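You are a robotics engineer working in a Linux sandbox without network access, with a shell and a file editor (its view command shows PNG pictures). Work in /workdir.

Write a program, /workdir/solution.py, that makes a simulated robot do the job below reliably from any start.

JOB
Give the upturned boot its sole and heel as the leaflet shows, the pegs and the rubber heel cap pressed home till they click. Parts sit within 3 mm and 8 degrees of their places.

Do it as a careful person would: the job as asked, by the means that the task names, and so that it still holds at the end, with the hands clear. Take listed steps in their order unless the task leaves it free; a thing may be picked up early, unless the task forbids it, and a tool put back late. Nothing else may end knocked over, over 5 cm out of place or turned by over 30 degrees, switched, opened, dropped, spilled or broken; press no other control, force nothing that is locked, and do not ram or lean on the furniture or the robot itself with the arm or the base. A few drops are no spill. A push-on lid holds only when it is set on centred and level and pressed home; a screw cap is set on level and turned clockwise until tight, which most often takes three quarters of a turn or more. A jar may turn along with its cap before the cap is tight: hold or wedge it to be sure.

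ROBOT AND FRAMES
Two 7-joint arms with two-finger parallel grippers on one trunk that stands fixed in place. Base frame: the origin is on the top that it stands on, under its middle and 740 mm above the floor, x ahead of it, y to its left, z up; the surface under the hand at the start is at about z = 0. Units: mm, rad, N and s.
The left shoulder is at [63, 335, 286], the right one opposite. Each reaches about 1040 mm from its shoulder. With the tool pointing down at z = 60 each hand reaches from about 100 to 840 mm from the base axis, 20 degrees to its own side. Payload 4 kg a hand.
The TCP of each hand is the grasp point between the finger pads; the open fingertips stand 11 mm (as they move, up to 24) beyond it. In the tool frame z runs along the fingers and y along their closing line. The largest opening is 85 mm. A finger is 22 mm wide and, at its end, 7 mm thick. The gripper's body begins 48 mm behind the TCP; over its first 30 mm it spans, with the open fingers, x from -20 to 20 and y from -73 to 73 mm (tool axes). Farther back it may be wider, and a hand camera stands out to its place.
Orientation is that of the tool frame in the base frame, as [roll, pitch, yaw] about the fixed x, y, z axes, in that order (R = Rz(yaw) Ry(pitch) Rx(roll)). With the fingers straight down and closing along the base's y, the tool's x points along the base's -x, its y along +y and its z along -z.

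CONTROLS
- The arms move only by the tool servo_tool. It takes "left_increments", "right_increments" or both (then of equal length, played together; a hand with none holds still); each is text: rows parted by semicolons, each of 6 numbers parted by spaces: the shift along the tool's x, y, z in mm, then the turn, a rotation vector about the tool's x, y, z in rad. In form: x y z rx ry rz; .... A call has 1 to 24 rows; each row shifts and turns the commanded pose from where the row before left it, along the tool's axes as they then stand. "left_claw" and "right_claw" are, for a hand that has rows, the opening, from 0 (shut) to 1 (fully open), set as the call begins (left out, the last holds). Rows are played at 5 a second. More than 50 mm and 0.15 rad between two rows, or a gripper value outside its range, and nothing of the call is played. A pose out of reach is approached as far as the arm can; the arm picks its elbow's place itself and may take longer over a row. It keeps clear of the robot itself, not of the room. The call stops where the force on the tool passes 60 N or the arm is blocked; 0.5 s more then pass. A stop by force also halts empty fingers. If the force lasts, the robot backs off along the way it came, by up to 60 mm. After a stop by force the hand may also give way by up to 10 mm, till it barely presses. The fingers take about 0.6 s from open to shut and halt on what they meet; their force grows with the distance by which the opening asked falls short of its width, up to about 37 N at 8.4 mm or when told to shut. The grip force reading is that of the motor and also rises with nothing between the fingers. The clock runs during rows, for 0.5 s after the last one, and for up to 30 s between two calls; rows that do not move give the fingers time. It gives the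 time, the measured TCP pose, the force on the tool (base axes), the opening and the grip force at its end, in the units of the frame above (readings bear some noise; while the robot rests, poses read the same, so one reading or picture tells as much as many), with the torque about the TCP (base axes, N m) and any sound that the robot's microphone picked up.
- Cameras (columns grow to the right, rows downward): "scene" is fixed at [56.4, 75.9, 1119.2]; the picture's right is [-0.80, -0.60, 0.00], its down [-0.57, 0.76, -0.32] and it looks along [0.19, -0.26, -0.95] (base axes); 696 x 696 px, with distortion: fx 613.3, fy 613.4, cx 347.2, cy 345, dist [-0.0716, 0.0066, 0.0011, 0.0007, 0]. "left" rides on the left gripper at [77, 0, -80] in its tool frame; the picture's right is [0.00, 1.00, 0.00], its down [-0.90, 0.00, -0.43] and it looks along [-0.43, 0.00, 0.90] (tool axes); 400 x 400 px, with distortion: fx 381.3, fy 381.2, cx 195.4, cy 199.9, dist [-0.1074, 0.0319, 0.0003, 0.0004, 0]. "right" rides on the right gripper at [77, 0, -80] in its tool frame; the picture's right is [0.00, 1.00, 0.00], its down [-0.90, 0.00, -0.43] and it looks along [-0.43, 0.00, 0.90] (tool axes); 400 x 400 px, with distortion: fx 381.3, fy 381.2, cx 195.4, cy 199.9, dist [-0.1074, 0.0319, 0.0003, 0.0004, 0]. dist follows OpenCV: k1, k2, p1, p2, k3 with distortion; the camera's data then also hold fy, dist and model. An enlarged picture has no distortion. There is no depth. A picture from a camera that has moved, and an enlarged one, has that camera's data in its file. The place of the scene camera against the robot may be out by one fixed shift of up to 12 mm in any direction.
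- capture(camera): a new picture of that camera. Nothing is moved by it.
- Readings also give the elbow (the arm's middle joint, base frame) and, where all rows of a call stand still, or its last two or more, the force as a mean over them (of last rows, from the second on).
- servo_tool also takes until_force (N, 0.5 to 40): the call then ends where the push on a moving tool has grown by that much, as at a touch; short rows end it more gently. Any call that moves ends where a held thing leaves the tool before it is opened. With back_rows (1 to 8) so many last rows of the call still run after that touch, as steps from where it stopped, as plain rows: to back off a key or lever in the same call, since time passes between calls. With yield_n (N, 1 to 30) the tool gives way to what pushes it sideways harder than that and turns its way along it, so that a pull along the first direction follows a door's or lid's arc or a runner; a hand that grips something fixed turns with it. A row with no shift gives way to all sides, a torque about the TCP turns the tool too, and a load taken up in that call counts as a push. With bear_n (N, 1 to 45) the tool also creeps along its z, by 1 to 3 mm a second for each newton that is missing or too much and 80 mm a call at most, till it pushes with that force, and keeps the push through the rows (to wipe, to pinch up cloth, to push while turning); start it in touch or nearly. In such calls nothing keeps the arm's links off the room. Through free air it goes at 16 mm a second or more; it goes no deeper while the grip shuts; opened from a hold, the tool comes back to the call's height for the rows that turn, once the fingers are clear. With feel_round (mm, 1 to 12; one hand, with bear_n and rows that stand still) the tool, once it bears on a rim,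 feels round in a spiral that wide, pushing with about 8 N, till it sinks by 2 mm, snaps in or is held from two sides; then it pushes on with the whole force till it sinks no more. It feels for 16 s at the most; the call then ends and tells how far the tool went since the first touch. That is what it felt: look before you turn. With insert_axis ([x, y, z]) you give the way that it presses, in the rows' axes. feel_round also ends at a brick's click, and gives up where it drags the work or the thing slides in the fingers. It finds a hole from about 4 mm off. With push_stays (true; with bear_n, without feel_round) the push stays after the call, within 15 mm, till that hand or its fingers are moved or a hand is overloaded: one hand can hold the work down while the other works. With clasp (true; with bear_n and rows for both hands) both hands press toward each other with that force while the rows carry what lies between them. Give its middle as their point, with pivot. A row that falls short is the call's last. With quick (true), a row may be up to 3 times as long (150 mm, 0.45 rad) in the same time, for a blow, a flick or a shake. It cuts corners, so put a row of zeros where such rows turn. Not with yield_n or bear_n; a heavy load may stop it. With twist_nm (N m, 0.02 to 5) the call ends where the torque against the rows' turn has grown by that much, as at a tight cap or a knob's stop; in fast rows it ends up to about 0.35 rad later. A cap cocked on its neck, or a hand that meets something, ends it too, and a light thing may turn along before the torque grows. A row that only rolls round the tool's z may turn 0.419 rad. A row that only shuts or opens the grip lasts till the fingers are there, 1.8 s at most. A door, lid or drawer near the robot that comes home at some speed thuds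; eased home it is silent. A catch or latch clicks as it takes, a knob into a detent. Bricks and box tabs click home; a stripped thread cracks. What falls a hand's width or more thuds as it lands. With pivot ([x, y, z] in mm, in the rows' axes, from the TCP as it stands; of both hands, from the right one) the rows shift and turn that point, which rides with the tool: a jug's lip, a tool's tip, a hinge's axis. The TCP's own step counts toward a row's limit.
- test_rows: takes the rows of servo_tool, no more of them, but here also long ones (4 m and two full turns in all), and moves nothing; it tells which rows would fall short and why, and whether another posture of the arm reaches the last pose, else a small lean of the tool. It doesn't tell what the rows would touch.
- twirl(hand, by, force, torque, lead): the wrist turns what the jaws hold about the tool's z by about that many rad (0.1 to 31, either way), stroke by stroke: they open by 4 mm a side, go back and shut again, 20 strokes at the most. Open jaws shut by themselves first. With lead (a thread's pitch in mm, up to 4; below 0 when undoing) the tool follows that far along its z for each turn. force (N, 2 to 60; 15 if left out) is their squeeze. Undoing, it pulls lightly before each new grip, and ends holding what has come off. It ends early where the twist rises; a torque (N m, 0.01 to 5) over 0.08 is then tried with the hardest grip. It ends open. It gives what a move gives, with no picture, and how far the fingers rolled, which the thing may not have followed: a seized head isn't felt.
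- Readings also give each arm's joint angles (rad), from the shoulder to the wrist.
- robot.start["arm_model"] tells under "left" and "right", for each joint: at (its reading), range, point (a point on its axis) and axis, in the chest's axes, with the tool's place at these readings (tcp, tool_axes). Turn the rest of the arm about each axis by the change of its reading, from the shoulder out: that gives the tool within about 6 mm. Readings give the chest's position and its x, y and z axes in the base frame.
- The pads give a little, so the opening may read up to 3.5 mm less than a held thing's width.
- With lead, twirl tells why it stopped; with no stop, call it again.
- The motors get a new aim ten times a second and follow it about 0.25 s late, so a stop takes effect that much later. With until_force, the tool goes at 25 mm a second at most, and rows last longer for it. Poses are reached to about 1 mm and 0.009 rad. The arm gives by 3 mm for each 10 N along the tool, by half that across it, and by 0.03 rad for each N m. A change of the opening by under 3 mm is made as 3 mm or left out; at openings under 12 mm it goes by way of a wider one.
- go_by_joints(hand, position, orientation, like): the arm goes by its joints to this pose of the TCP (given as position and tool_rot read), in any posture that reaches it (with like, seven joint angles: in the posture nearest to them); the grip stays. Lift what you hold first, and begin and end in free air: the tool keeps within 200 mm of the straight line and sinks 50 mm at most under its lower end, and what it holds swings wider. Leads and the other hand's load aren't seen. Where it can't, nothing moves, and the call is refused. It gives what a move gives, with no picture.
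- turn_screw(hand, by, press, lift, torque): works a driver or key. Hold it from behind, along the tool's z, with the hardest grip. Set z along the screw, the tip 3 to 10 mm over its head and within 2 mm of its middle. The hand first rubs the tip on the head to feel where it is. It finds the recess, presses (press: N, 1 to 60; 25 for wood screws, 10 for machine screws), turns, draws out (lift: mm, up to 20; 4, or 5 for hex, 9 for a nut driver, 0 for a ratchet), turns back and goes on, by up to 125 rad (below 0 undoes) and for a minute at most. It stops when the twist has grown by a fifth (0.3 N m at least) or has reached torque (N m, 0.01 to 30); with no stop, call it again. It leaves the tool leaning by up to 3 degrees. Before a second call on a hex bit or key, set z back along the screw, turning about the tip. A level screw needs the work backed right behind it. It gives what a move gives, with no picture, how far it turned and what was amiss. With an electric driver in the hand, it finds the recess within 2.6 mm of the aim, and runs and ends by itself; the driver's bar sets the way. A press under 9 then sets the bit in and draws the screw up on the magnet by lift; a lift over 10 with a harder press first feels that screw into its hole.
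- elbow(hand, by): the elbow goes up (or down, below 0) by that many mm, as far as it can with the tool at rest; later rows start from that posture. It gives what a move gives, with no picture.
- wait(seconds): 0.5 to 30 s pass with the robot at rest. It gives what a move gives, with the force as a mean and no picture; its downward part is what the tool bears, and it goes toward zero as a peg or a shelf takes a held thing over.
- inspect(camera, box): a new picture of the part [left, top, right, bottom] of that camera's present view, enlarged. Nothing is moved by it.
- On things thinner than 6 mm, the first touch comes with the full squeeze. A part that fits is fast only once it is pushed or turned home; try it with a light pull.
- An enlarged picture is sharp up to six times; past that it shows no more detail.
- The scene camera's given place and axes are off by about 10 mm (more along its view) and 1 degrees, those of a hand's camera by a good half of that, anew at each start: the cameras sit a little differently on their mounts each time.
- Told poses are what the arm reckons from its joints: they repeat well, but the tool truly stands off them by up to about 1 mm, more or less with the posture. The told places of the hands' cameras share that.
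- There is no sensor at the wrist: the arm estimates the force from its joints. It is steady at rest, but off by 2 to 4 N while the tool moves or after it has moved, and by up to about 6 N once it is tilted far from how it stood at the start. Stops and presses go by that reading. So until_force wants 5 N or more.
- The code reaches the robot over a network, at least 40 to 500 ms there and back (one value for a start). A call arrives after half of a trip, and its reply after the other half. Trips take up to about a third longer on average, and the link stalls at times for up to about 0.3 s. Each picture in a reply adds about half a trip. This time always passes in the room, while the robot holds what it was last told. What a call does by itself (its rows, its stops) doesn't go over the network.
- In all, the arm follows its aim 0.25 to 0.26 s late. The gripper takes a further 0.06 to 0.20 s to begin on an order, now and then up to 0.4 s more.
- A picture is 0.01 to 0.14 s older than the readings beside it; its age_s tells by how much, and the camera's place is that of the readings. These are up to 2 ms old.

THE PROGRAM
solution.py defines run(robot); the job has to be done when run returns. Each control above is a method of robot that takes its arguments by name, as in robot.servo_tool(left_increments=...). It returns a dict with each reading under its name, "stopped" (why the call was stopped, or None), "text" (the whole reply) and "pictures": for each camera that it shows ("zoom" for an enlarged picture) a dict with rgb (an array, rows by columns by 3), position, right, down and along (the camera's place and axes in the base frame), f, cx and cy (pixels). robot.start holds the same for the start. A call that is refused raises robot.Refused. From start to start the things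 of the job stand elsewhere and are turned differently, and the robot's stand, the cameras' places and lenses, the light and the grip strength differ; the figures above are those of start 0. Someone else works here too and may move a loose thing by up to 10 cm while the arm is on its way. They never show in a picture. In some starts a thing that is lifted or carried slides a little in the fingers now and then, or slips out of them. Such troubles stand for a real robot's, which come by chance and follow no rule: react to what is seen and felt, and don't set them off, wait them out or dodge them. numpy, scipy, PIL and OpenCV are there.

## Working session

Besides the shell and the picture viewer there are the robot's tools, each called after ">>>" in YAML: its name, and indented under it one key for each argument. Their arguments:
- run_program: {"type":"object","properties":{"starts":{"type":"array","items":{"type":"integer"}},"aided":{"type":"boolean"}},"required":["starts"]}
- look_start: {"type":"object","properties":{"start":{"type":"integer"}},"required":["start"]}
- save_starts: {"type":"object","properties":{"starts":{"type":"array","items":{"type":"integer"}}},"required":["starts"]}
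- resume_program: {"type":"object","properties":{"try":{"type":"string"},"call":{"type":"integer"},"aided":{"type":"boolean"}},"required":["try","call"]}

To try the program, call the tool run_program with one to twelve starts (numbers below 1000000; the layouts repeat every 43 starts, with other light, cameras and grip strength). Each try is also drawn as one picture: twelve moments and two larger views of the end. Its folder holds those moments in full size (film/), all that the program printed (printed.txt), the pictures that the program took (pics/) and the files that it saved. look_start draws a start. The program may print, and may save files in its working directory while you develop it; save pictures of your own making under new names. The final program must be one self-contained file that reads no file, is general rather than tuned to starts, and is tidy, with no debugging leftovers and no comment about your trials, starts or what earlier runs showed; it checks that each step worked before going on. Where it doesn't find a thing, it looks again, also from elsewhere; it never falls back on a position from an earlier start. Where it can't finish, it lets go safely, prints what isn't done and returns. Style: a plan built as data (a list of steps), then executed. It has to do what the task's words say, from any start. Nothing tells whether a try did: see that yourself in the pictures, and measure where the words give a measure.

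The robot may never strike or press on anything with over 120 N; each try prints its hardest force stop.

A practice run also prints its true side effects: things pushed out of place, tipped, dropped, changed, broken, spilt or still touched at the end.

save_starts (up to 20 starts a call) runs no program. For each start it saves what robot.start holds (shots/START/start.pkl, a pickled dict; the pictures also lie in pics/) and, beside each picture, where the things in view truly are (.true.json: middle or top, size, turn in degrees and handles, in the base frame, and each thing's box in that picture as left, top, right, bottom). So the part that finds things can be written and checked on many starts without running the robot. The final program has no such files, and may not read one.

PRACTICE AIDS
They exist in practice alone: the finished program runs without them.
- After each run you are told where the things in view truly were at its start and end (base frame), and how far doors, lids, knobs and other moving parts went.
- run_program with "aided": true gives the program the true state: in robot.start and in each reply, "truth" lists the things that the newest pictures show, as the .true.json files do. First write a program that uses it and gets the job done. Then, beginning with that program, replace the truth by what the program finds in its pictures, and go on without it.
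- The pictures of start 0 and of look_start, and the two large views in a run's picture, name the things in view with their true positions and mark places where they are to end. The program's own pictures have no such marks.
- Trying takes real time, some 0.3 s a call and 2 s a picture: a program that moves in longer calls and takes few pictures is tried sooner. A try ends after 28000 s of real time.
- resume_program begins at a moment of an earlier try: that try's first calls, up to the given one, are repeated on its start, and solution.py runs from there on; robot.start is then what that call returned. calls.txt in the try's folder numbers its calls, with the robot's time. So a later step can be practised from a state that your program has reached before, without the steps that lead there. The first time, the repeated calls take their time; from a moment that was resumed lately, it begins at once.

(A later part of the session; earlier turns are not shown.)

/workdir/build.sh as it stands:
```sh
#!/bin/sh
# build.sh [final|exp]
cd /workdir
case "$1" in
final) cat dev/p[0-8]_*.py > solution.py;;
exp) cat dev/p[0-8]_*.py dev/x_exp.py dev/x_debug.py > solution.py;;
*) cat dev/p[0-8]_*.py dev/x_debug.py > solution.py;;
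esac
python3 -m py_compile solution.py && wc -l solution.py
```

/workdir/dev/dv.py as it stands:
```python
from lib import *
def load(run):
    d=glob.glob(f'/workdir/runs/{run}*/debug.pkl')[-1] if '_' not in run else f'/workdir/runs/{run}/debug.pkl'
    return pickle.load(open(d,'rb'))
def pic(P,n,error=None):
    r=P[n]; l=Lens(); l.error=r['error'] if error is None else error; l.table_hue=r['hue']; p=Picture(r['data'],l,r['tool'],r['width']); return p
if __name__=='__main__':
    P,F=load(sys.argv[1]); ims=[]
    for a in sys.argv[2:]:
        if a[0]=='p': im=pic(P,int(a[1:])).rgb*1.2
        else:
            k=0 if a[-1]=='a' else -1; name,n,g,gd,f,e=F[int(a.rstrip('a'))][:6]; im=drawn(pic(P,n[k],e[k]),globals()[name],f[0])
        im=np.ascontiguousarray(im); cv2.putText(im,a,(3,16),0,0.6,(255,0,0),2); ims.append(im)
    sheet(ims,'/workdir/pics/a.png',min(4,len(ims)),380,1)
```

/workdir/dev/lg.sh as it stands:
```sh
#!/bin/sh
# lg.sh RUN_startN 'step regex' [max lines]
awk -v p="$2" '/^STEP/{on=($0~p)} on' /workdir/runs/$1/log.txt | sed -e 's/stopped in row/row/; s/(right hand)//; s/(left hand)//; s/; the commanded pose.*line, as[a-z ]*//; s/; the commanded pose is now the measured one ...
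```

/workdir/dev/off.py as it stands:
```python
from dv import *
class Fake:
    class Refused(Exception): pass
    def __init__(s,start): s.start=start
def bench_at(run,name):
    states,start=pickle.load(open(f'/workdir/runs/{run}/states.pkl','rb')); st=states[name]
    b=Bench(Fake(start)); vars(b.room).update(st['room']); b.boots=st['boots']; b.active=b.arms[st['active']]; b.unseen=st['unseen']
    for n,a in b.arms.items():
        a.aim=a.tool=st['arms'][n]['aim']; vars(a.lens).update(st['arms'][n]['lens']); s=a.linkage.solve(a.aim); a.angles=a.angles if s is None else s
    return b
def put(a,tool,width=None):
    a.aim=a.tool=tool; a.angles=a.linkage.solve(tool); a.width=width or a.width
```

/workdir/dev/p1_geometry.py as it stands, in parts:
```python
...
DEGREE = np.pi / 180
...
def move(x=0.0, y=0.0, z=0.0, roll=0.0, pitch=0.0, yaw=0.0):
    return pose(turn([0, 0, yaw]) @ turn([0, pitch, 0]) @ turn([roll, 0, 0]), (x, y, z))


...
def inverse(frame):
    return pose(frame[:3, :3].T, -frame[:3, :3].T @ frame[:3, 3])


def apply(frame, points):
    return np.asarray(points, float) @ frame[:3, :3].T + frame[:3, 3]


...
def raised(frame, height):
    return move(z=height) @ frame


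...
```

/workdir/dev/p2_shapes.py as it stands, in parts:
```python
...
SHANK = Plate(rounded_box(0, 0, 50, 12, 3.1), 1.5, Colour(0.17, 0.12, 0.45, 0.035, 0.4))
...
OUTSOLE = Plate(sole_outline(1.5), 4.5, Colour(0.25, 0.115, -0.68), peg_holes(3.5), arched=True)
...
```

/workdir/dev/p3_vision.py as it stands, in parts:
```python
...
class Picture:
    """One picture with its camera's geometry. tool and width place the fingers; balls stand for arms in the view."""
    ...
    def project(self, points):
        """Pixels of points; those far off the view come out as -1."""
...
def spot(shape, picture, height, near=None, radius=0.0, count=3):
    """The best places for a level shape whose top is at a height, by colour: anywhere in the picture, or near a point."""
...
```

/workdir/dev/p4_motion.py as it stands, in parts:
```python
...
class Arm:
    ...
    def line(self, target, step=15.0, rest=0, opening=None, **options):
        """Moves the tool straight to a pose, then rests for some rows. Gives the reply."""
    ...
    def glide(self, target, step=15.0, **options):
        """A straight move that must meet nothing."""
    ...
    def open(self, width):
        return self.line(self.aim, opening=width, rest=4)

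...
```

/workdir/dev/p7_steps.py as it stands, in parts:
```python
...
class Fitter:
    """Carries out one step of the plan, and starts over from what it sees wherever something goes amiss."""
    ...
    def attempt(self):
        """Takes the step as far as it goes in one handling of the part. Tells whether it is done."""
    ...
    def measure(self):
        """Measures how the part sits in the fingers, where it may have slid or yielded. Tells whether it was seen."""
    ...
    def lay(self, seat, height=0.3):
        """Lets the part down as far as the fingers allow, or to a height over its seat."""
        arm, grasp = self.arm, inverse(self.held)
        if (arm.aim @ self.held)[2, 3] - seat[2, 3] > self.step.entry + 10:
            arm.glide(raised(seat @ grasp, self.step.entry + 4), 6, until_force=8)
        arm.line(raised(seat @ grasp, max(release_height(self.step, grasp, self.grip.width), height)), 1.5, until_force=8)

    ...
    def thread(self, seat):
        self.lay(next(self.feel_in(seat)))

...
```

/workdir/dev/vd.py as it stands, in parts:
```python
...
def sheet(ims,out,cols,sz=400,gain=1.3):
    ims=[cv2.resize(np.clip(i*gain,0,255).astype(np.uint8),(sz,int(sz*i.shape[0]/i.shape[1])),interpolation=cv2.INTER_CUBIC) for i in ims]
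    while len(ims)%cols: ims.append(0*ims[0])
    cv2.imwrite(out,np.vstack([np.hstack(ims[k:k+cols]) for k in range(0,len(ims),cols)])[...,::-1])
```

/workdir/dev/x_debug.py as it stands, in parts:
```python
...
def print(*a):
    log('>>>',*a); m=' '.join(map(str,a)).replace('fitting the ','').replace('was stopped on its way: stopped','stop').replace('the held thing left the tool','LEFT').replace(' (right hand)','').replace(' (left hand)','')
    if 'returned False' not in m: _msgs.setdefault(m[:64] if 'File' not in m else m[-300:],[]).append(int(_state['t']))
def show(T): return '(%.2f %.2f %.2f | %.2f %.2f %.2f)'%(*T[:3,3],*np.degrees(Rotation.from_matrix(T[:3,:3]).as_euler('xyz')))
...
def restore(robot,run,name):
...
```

View /workdir/pics/a.png

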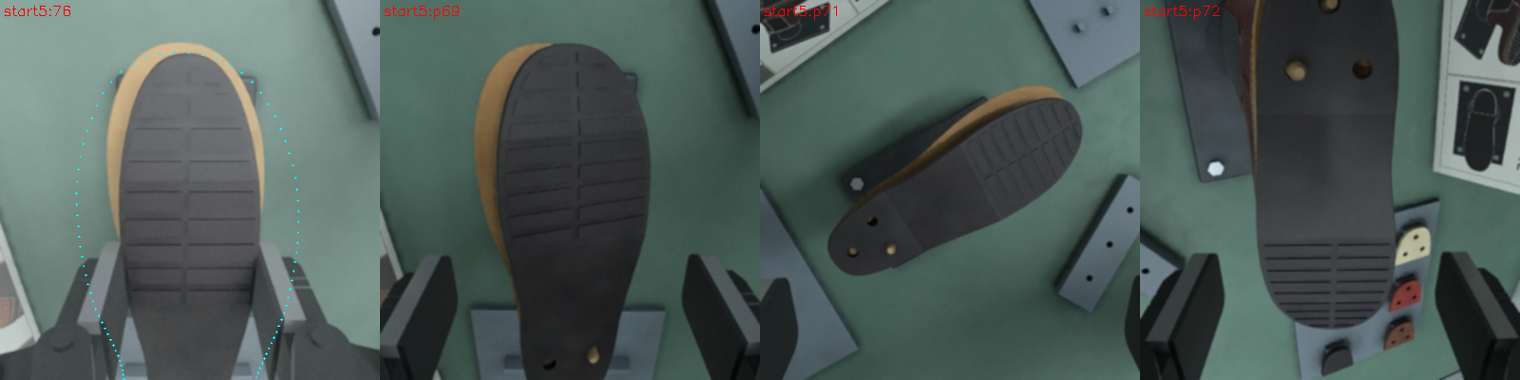

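```bash
cd /workdir && grep "^STEP" runs/041_start5/log.txt | tr '\n' ' '; cat > dev/x_exp.py <<'EOF'
def experiment(robot):
    b,plan=restore(robot,'041_start5','rubber outsole')
    def spread(self,seat):
        arm=self.arm; g=inverse(self.held)
        self.lay(seat,self.step.entry+1.5); _bi.print('level w',arm.width)
        for p in (1,2,3,4,5,6,7):
            T=raised(seat,self.step.entry+1.5)@move(x=22,pitch=p*DEGREE)@move(x=-22)
            r=arm.line(T@g,1.5,rest=2,until_force=8); _bi.print(p,'w',arm.width,arm.force,'mid dz %.1f'%(apply(T,OUTSOLE.middle)-apply(seat,OUTSOLE.middle))[2],r[arm.name+'_grip_force'])
            if arm.width>55: break
        self.measure(); _bi.print(show(arm.tool@self.held),show(seat))
        arm.glide(raised(seat@inverse(self.held),self.step.entry+4),4); self.measure(); _bi.print(arm.width,show(arm.tool@self.held))
        if arm.width>55: self.thread(seat)
    ft=Fitter(b,plan[0]._replace(grips=soft_sole_grips,lower=spread)); ft.is_gripped=lambda: True; _bi.print(ft.attempt())
EOF
./build.sh exp
```

```text
STEP peg 1 call 46 STEP peg 2 call 67 STEP peg 3 call 88 STEP steel shank call 109 STEP cork filler call 129 STEP leather midsole call 150 STEP rubber outsole call 182 STEP brown heel lift call 262 STEP cream heel lift call 282 STEP red heel lift call 303 STEP rubber heel cap call 324 1796 solution.py
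```

>>> resume_program:
  try: "041_start5"
  call: 182

```text
start 5: the program ran to its end; ended at 397 s after 32 calls; force stops 0; side effects: none; picture: runs/043_start5/film.png
truly, at the start (base frame, mm): leather midsole middle [386.0, 126.0, 23.0], turned -84.0 degrees; rubber outsole middle [165.0, 120.0, 9.0], turned 109.0 degrees; brown heel lift middle [485.0, -513.0, 19.0], turned -89.0 degrees; cream heel lift middle [482.0, -343.0, 19.0], turned -89.0 degrees; red heel lift middle [483.0, -428.0, 19.0], turned -89.0 degrees; steel shank middle [383.0, -346.0, 19.0], turned -89.0 degrees; cork filler middle [384.0, -431.0, 19.0], turned -89.0 degrees; beech peg middle [158.0, -220.0, 21.0], turned -59.0 degrees; beech peg middle [179.0, -254.0, 21.0], turned -59.0 degrees; beech peg middle [200.0, -288.0, 21.0], turned -59.0 degrees; rubber heel cap middle [385.0, -515.0, 21.0], turned -89.0 degrees; leaflet middle [582.0, -39.0, 133.0], turned -85.0 degrees; heel board middle [429.0, -430.0, 9.0], turned -89.0 degrees
truly, at the end (base frame, mm): leather midsole middle [318.0, -154.0, 150.0], turned -90.0 degrees; rubber outsole middle [323.0, -155.0, 166.0], turned -87.0 degrees; brown heel lift middle [485.0, -513.0, 19.0], turned -89.0 degrees; cream heel lift middle [482.0, -343.0, 19.0], turned -89.0 degrees; red heel lift middle [483.0, -428.0, 19.0], turned -89.0 degrees; beech peg middle [329.0, -96.0, 152.0], turned -45.0 degrees; beech peg middle [317.0, -75.0, 152.0], turned -60.0 degrees; beech peg middle [305.0, -96.0, 152.0], turned -46.0 degrees; rubber heel cap middle [385.0, -515.0, 21.0], turned -89.0 degrees; peg block middle [179.0, -254.0, 8.0], turned -59.0 degrees; leaflet middle [582.0, -39.0, 133.0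], turned -85.0 degrees; heel board middle [429.0, -430.0, 9.0], turned -89.0 degrees; sole board middle [312.0, 142.0, 14.0], turned -90.0 degrees
level w 43.0
1 w 43.0 [-0.7  0.2  0.3] mid dz 23.0 3.7
2 w 43.0 [ 0.  -0.6 -0.5] mid dz 22.0 3.7
3 w 43.0 [-0.2 -0.3  0.2] mid dz 21.0 4.5
4 w 43.0 [ 0.1  0.1 -1.1] mid dz 20.0 3.6
5 w 43.0 [ 0.5  1.  -0.4] mid dz 18.9 3.7
6 w 43.0 [-1.   0.9 -0.8] mid dz 17.9 3.7
7 w 43.0 [-0.8  0.3 -1. ] mid dz 16.9 4.0
(317.23 -74.58 174.24 | 0.10 7.06 -90.30) (316.55 -74.04 146.93 | 0.00 0.00 -89.99)
43.0 (316.48 -74.15 174.19 | 0.59 -0.18 -89.98)
False
```

```bash
cd /workdir && dev/lg.sh 041_start22 'shank' 400 200 | grep -v "^ fit" | head -24; grep -h REFUSED runs/041_start*/log.txt | cut -c54-330;  dev/lg.sh 041_start27 'cap' 400 160 | grep -B8 -A3 "did not get"
```

```text
STEP steel shank call 110
 r travel t263 #111 [ 427.3 -231.6 660. ] err [-0.21 0.37 -0.31 0.15 -0.12 -0.14] w14.8 F[-1. 1. -0.] 
 l travel t272 #114 [ 33.7 -96.7 136.2] err [-0.12 -0.07 0.08 0.28 0. -0.12] w85.0 F[1. 1. 1.] 
 r travel t276 #116 [ 251.1 -139.1 330. ] err [-0.24 -0.49 -0.1 0.09 0.11 0.14] w14.8 F[-0. -2. 0.] 
 route left None cpu 2.4
 route left None cpu 2.6
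 l travel t289 #119 [195.2 96.2 330. ] err [ 0.55 0.2 0.5 -0.09 -0.17 -0.01] w85.0 F[-1. -1. 2.] 
 r travel t308 #122 [ -80.8 -358.2 111.1] err [ 0.04 0.13 -0.04 0.09 0.22 0.14] w14.8 F[-1. -0. 1.] 
 r line t310 #123 [ -80.8 -358.2 111.1] err [ 0.17 -0.02 0.07 -0.21 -0.12 0.01] w85.0 F[-1. 0. -0.] {'opening': 85.0} 
 l travel t315 #125 [389.3 520. 660. ] err [-0.22 -0.61 0.47 -0.19 0.11 -0.02] w85.0 F[-1. -3. -0.] 
 route right 5 cpu 0.6
 route right 5 cpu 0.6
 r travel t345 #130 [238.4 116. 277.7] err [-0.03 0.04 -0.07 -0.06 -0. -0.08] w85.0 F[-1. -1. 0.] 
 route right None cpu 5.6
 route left 5 cpu 3.6
 route left 5 cpu 4.7
 l travel t370 #136 [-69.3 167. 241.6] err [ 0.21 0.07 -0.17 0.02 -0.11 -0.18] w85.0 F[-0. -1. 2.] 
 route left 8 cpu 0.9
 route left 8 cpu 1.0
 l travel t393 #145 [321. 260.1 330. ] err [-0.05 -0.17 0. -0.09 -0.29 0.01] w85.0 F[-1. 1. 0.] 
 route right 7 cpu 2.6
 route right 7 cpu 2.7
>>> refused
 REFUSED the right arm refused a move: it found no way there; nothing moved (-68.00 -133.70 357.90 | 172.69 0.97 -134.53) [ 2.07 -0.28 -0.04 1.93 -0.03 1.36 1.84] {'position': array([-138.03, -65.4 , 
ay there; nothing moved (-68.00 -133.70 357.90 | 172.69 0.97 -134.53) [ 2.07 -0.28 -0.04  1.93 -0.03  1.36  1.84] {'position': array([-138.03,  -65.4 ,  262.76]), 'orientation': array([ 3.14, -0.  , -2.88]), 'like': array([ 2.21,  0.11, -0.  ,  1.9 , -0.  ,  1.14,  1.19])}
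ay there; nothing moved (-134.50 -67.90 268.50 | 179.74 -0.29 -163.52) [ 2.05  0.09 -0.16  1.9   0.01  1.15  1.21] {'position': array([-138.03,  -65.4 ,  292.76]), 'orientation': array([ 3.14, -0.  , -2.88]), 'like': array([ 2.21,  0.08, -0.  ,  1.83, -0.  ,  1.24,  1.19])}
ay there; nothing moved (-134.40 -68.60 298.70 | 179.51 -0.40 -163.46) [ 2.04  0.06 -0.17  1.83  0.01  1.24  1.22] {'position': array([-138.03,  -65.4 ,  322.76]), 'orientation': array([ 3.14, -0.  , -2.88]), 'like': array([ 2.21,  0.06,  0.  ,  1.75, -0.  ,  1.33,  1.19])}
y there; nothing moved (-200.50 -34.20 391.70 | -170.80 -25.10 -55.00) [ 2.52  0.38  0.06  1.21  0.42  1.68 -1.52] {'position': array([-133.16,   11.06,  384.13]), 'orientation': array([-3.09, -0.37, -0.78]), 'like': array([ 2.43,  0.16,  0.02,  1.5 ,  0.36,  1.56, -1.66])}
y there; nothing moved (-70.80 229.40 346.80 | 178.99 -6.53 81.30) [ 2.32 -0.28 -0.04  1.97 -0.06  1.56  2.52] {'position': array([-135.38,   61.92,  295.81]), 'orientation': array([ 3.14, -0.  ,  2.62]), 'like': array([ 2.2 ,  0.08, -0.  ,  1.81,  0.  ,  1.25,  1.47])}
y there; nothing moved (-133.80 69.50 298.40 | 179.79 0.00 147.02) [ 2.12  0.07 -0.09  1.82  0.01  1.26  1.5 ] {'position': array([-135.38,   61.92,  350.  ]), 'orientation': array([ 3.14, -0.  ,  2.62]), 'like': array([2.2 , 0.05, 0.  , 1.67, 0.  , 1.42, 1.47])}
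y there; nothing moved (297.60 70.30 237.40 | -151.43 -65.37 -127.20) [-0.8   0.76 -1.    2.4  -1.1   0.66  2.85] {'position': array([316.99, 147.52, 221.83]), 'orientation': array([-0.37, -1.56,  1.94]), 'like': array([-0.23,  0.98,  0.31,  2.38, -1.12,  1.73, -2.85])}
ay there; nothing moved (157.30 -186.30 323.10 | 162.72 -26.13 55.29) [ 1.86 -0.51 -0.1   2.28  0.5   1.41 -1.15] {'position': array([  92.65, -223.48,  399.92]), 'orientation': array([ 3.03, -0.53,  0.57]), 'like': array([ 2.72, -0.46,  0.01,  2.02,  0.4 ,  1.96, -2.1 ])}
ay there; nothing moved (-148.10 -54.80 249.90 | 178.59 17.30 133.50) [2.27 0.37 0.02 1.64 0.04 1.43 0.07] {'position': array([-128.22,  -32.28,  197.3 ]), 'orientation': array([3.04, 0.28, 2.06]), 'like': array([ 2.19,  0.44,  0.01,  1.72,  0.07,  1.28, -0.14])}
 fit99 CAP p[97] (266.51 76.25 188.89 | -0.02 -0.13 -89.86) sup 0.76 moved [-0.23 -0.45 -0.33 0.15 -0.45 0.39]
 fit100 CAP p[97] (263.14 75.96 185.43 | -3.16 0.75 -90.27) sup 0.92 moved [ 0.19 -3.54 -3.98 -2.99 0.44 -0.01]
 r line t734 #337 [268.8 63.1 201.6] err [-0.08 -0.24 -0.04 0.13 -0.12 0.16] w46.4 F[ 3. 0. -0.] {'until_force': 10.0} 
 r line t736 #338 [268.8 63.1 191.6] err [-0.18 -0.65 -2.64 0.24 -0.24 0.16] w46.9 F[ 1. -2. 4.] {'until_force': 8.0} 
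 depth 4.3
 r line t740 #339 [268.8 63.1 171.4] err [ 1.17 -4.21 -21.2 0.92 0.51 0.04] w46.9 F[-1. -1. 2.] {'until_force': 28.0} row 14 : FORCE
 fit101 CAP p[98] (270.74 80.31 164.30 | -3.01 0.50 -91.06) sup 0.85 moved [ 0.06 0.07 1.11 -3.51 -0.39 -0.83]
 r line t742 #341 [268.8 63. 200.5] err [ 3.27 -3.98 0.61 0.7 0.27 0.16] w46.9 F[ 0. -0. -0.] {'until_force': 20.0} 
>>> fitting the rubber heel cap: the right hand did not get where it was sent
 fit102 CAP p[99] (272.75 80.10 173.55 | 0.88 1.10 -90.63) sup 0.96 moved [ 0.19 0.75 1.07 0.62 0.4 -0.34]
>>> rubber heel cap: set_down
 r travel t748 #345 [400. 60. 83.3] err [ 0.33 -0.3 0.73 -0.01 -0.03 -0.18] w46.9 F[ 0. -1. -2.] 
```

```bash
cd /workdir/dev && cat > /tmp/t.py <<'EOF'
from off import *
states,start=pickle.load(open('/workdir/runs/041_start22/states.pkl','rb')); st=states['steel shank']
b=bench_at('041_start22','steel shank'); ims=[]
for data,n,tool,width,clear in st['overviews']:
    p=Picture(data,b.arms[n].lens,tool,width); p.clear=np.float32(clear)
    print(n,tool[:3,3].round(),[(round(h.score,2),apply(h.pose,SHANK.middle).round()) for h in spot(SHANK,p,18.5)], p.project(np.array([315,-86,19.])))
    ims.append(np.ascontiguousarray(p.rgb*1.2))
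sheet(ims[:4],'/workdir/pics/a.png',4,380,1)
EOF
PYTHONPATH=. python3 /tmp/t.py; cd ..; dev/lg.sh 041_start22 'shank' 400 140 | grep -E "^ fit|>>>" | head -20
```

```text
 fit37 SHANK p[40] (-37.25 -24.03 17.46 | 0.02 -0.13 128.89) sup 0.54 moved [-3.21 1.73 0.46 0.02 -0.13 -3.11]
 fit38 SHANK p[40] (-39.38 -21.49 15.19 | 2.25 -0.90 128.89) sup 0.54 moved [ 0.07 1.56 -1.81 2.22 -0.96 -3.09]
 fit39 SHANK p[40] (-38.90 -22.59 16.46 | 19.04 2.38 129.44) sup 0.55 moved [-1. 1.25 -1.04 1.9 1.46 -3.18]
 fit40 SHANK p[40] (-37.97 -22.87 16.86 | -8.04 0.13 128.86) sup 0.54 moved [-1.86 1.67 0.36 9.15 0.82 -3.04]
 fit41 SHANK p[40] (-39.74 -21.27 19.06 | 7.38 13.23 128.50) sup 0.55 moved [ 0.2 1.52 2.17 8.3 -4.17 -3.12]
 fit42 SHANK p[40] (-38.67 -22.26 19.36 | 1.51 -31.55 128.80) sup 0.49 moved [ -1.02 1.61 2.55 0.18 -14.4 -2.74]
>>> refused
>>> fitting the steel shank: the right hand did not get where it was sent
>>> refused
>>> fitting the steel shank: the right hand did not get where it was sent
>>> refused
>>> fitting the steel shank: the right hand did not get where it was sent
 fit43 SHANK p[44] (-25.00 -36.67 17.35 | 0.01 0.03 141.82) sup 0.52 moved [-0.65 1.73 0.35 0.01 0.03 -2.18]
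 fit44 SHANK p[44] (-25.30 -36.85 16.22 | 17.47 5.23 142.50) sup 0.57 moved [-0.4 1.6 -0.86 17.52 4.96 -2.28]
 fit45 SHANK p[44] (-27.17 -36.54 15.39 | 34.44 -0.54 143.71) sup 0.69 moved [ 1.16 1.41 -2.4 17.25 -0.61 -0.03]
 fit46 SHANK p[44] (-23.23 -37.78 17.81 | -8.67 8.93 142.03) sup 0.55 moved [-2.5 1.51 1.28 8.66 9.15 0.08]
 fit47 SHANK p[44] (-23.92 -37.35 19.40 | -6.70 15.90 141.49) sup 0.62 moved [-2.14 1.8 1.78 -5.98 -1.14 -2.48]
 fit48 SHANK p[44] (-25.15 -36.50 15.51 | 3.84 2.46 141.76) sup 0.54 moved [-0.8 1.58 -1.32 3.51 19.57 -2.89]
>>> fitting the steel shank: it was not found
 fit49 SHANK p[56] (-29.18 -35.58 13.57 | -0.01 0.02 154.13) sup 0.58 moved [ 1.03 1.29 -3.43 -0.01 0.02 -1.87]Traceback (most recent call last):
  File "/tmp/t.py", line 1, in <module>
    from off import *
  File "/workdir/dev/off.py", line 1, in <module>
    from dv import *
  File "/workdir/dev/dv.py", line 1, in <module>
    from lib import *
  File "/workdir/dev/lib.py", line 3, in <module>
    for f in sorted(glob.glob('/workdir/dev/p[0-8]_*.py')): exec(compile(open(f).read(),f,'exec'))
                                                            ~~~~^^^^^^^^^^^^^^^^^^^^^^^^^^^^^^^^^^
  File "/workdir/dev/p1_geometry.py", line 9, in <module>
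    import cv2
ModuleNotFoundError: No module named 'cv2'
```

View /workdir/pics/a.png

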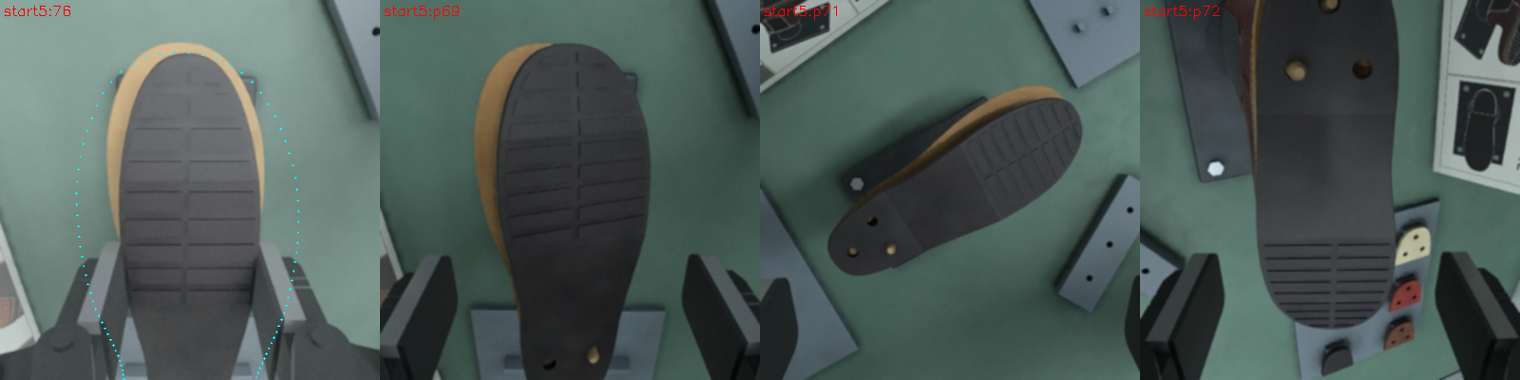

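```bash
cd /workdir/dev && cp /tmp/t.py t.py && python3 t.py
```

```text
left [400. 130. 470.] [(0.26, array([291.,  -4.,  18.])), (0.24, array([314., -85.,  18.])), (0.22, array([313.,   9.,  18.]))] [336.72 196.6 ]
right [ 310. -280.  470.] [(0.38, array([ -27., -374.,   18.])), (0.29, array([315., -85.,  18.])), (0.23, array([ 585., -563.,   18.]))] [ 61.42 183.65]
left [330. 230. 470.] [(0.33, array([389., 641.,  18.])), (0.3, array([364., 641.,  18.])), (0.3, array([ 34., 306.,  18.]))] [ 199.11 -100.7 ]
right [ 507. -568.  171.] [(0.25, array([ 370., -651.,   18.])), (0.2, array([ 395., -567.,   18.])), (0.19, array([ 376., -585.,   18.]))] [-1. -1.]
right [ 168. -134.  172.] [] [354.82 347.56]
right [169. -79. 167.] [] [409.27  45.05]
right [ 136. -114.  171.] [(0.53, array([ -3., -41.,  18.])), (0.27, array([-28., -38.,  18.]))] [221.44 -43.25]
```

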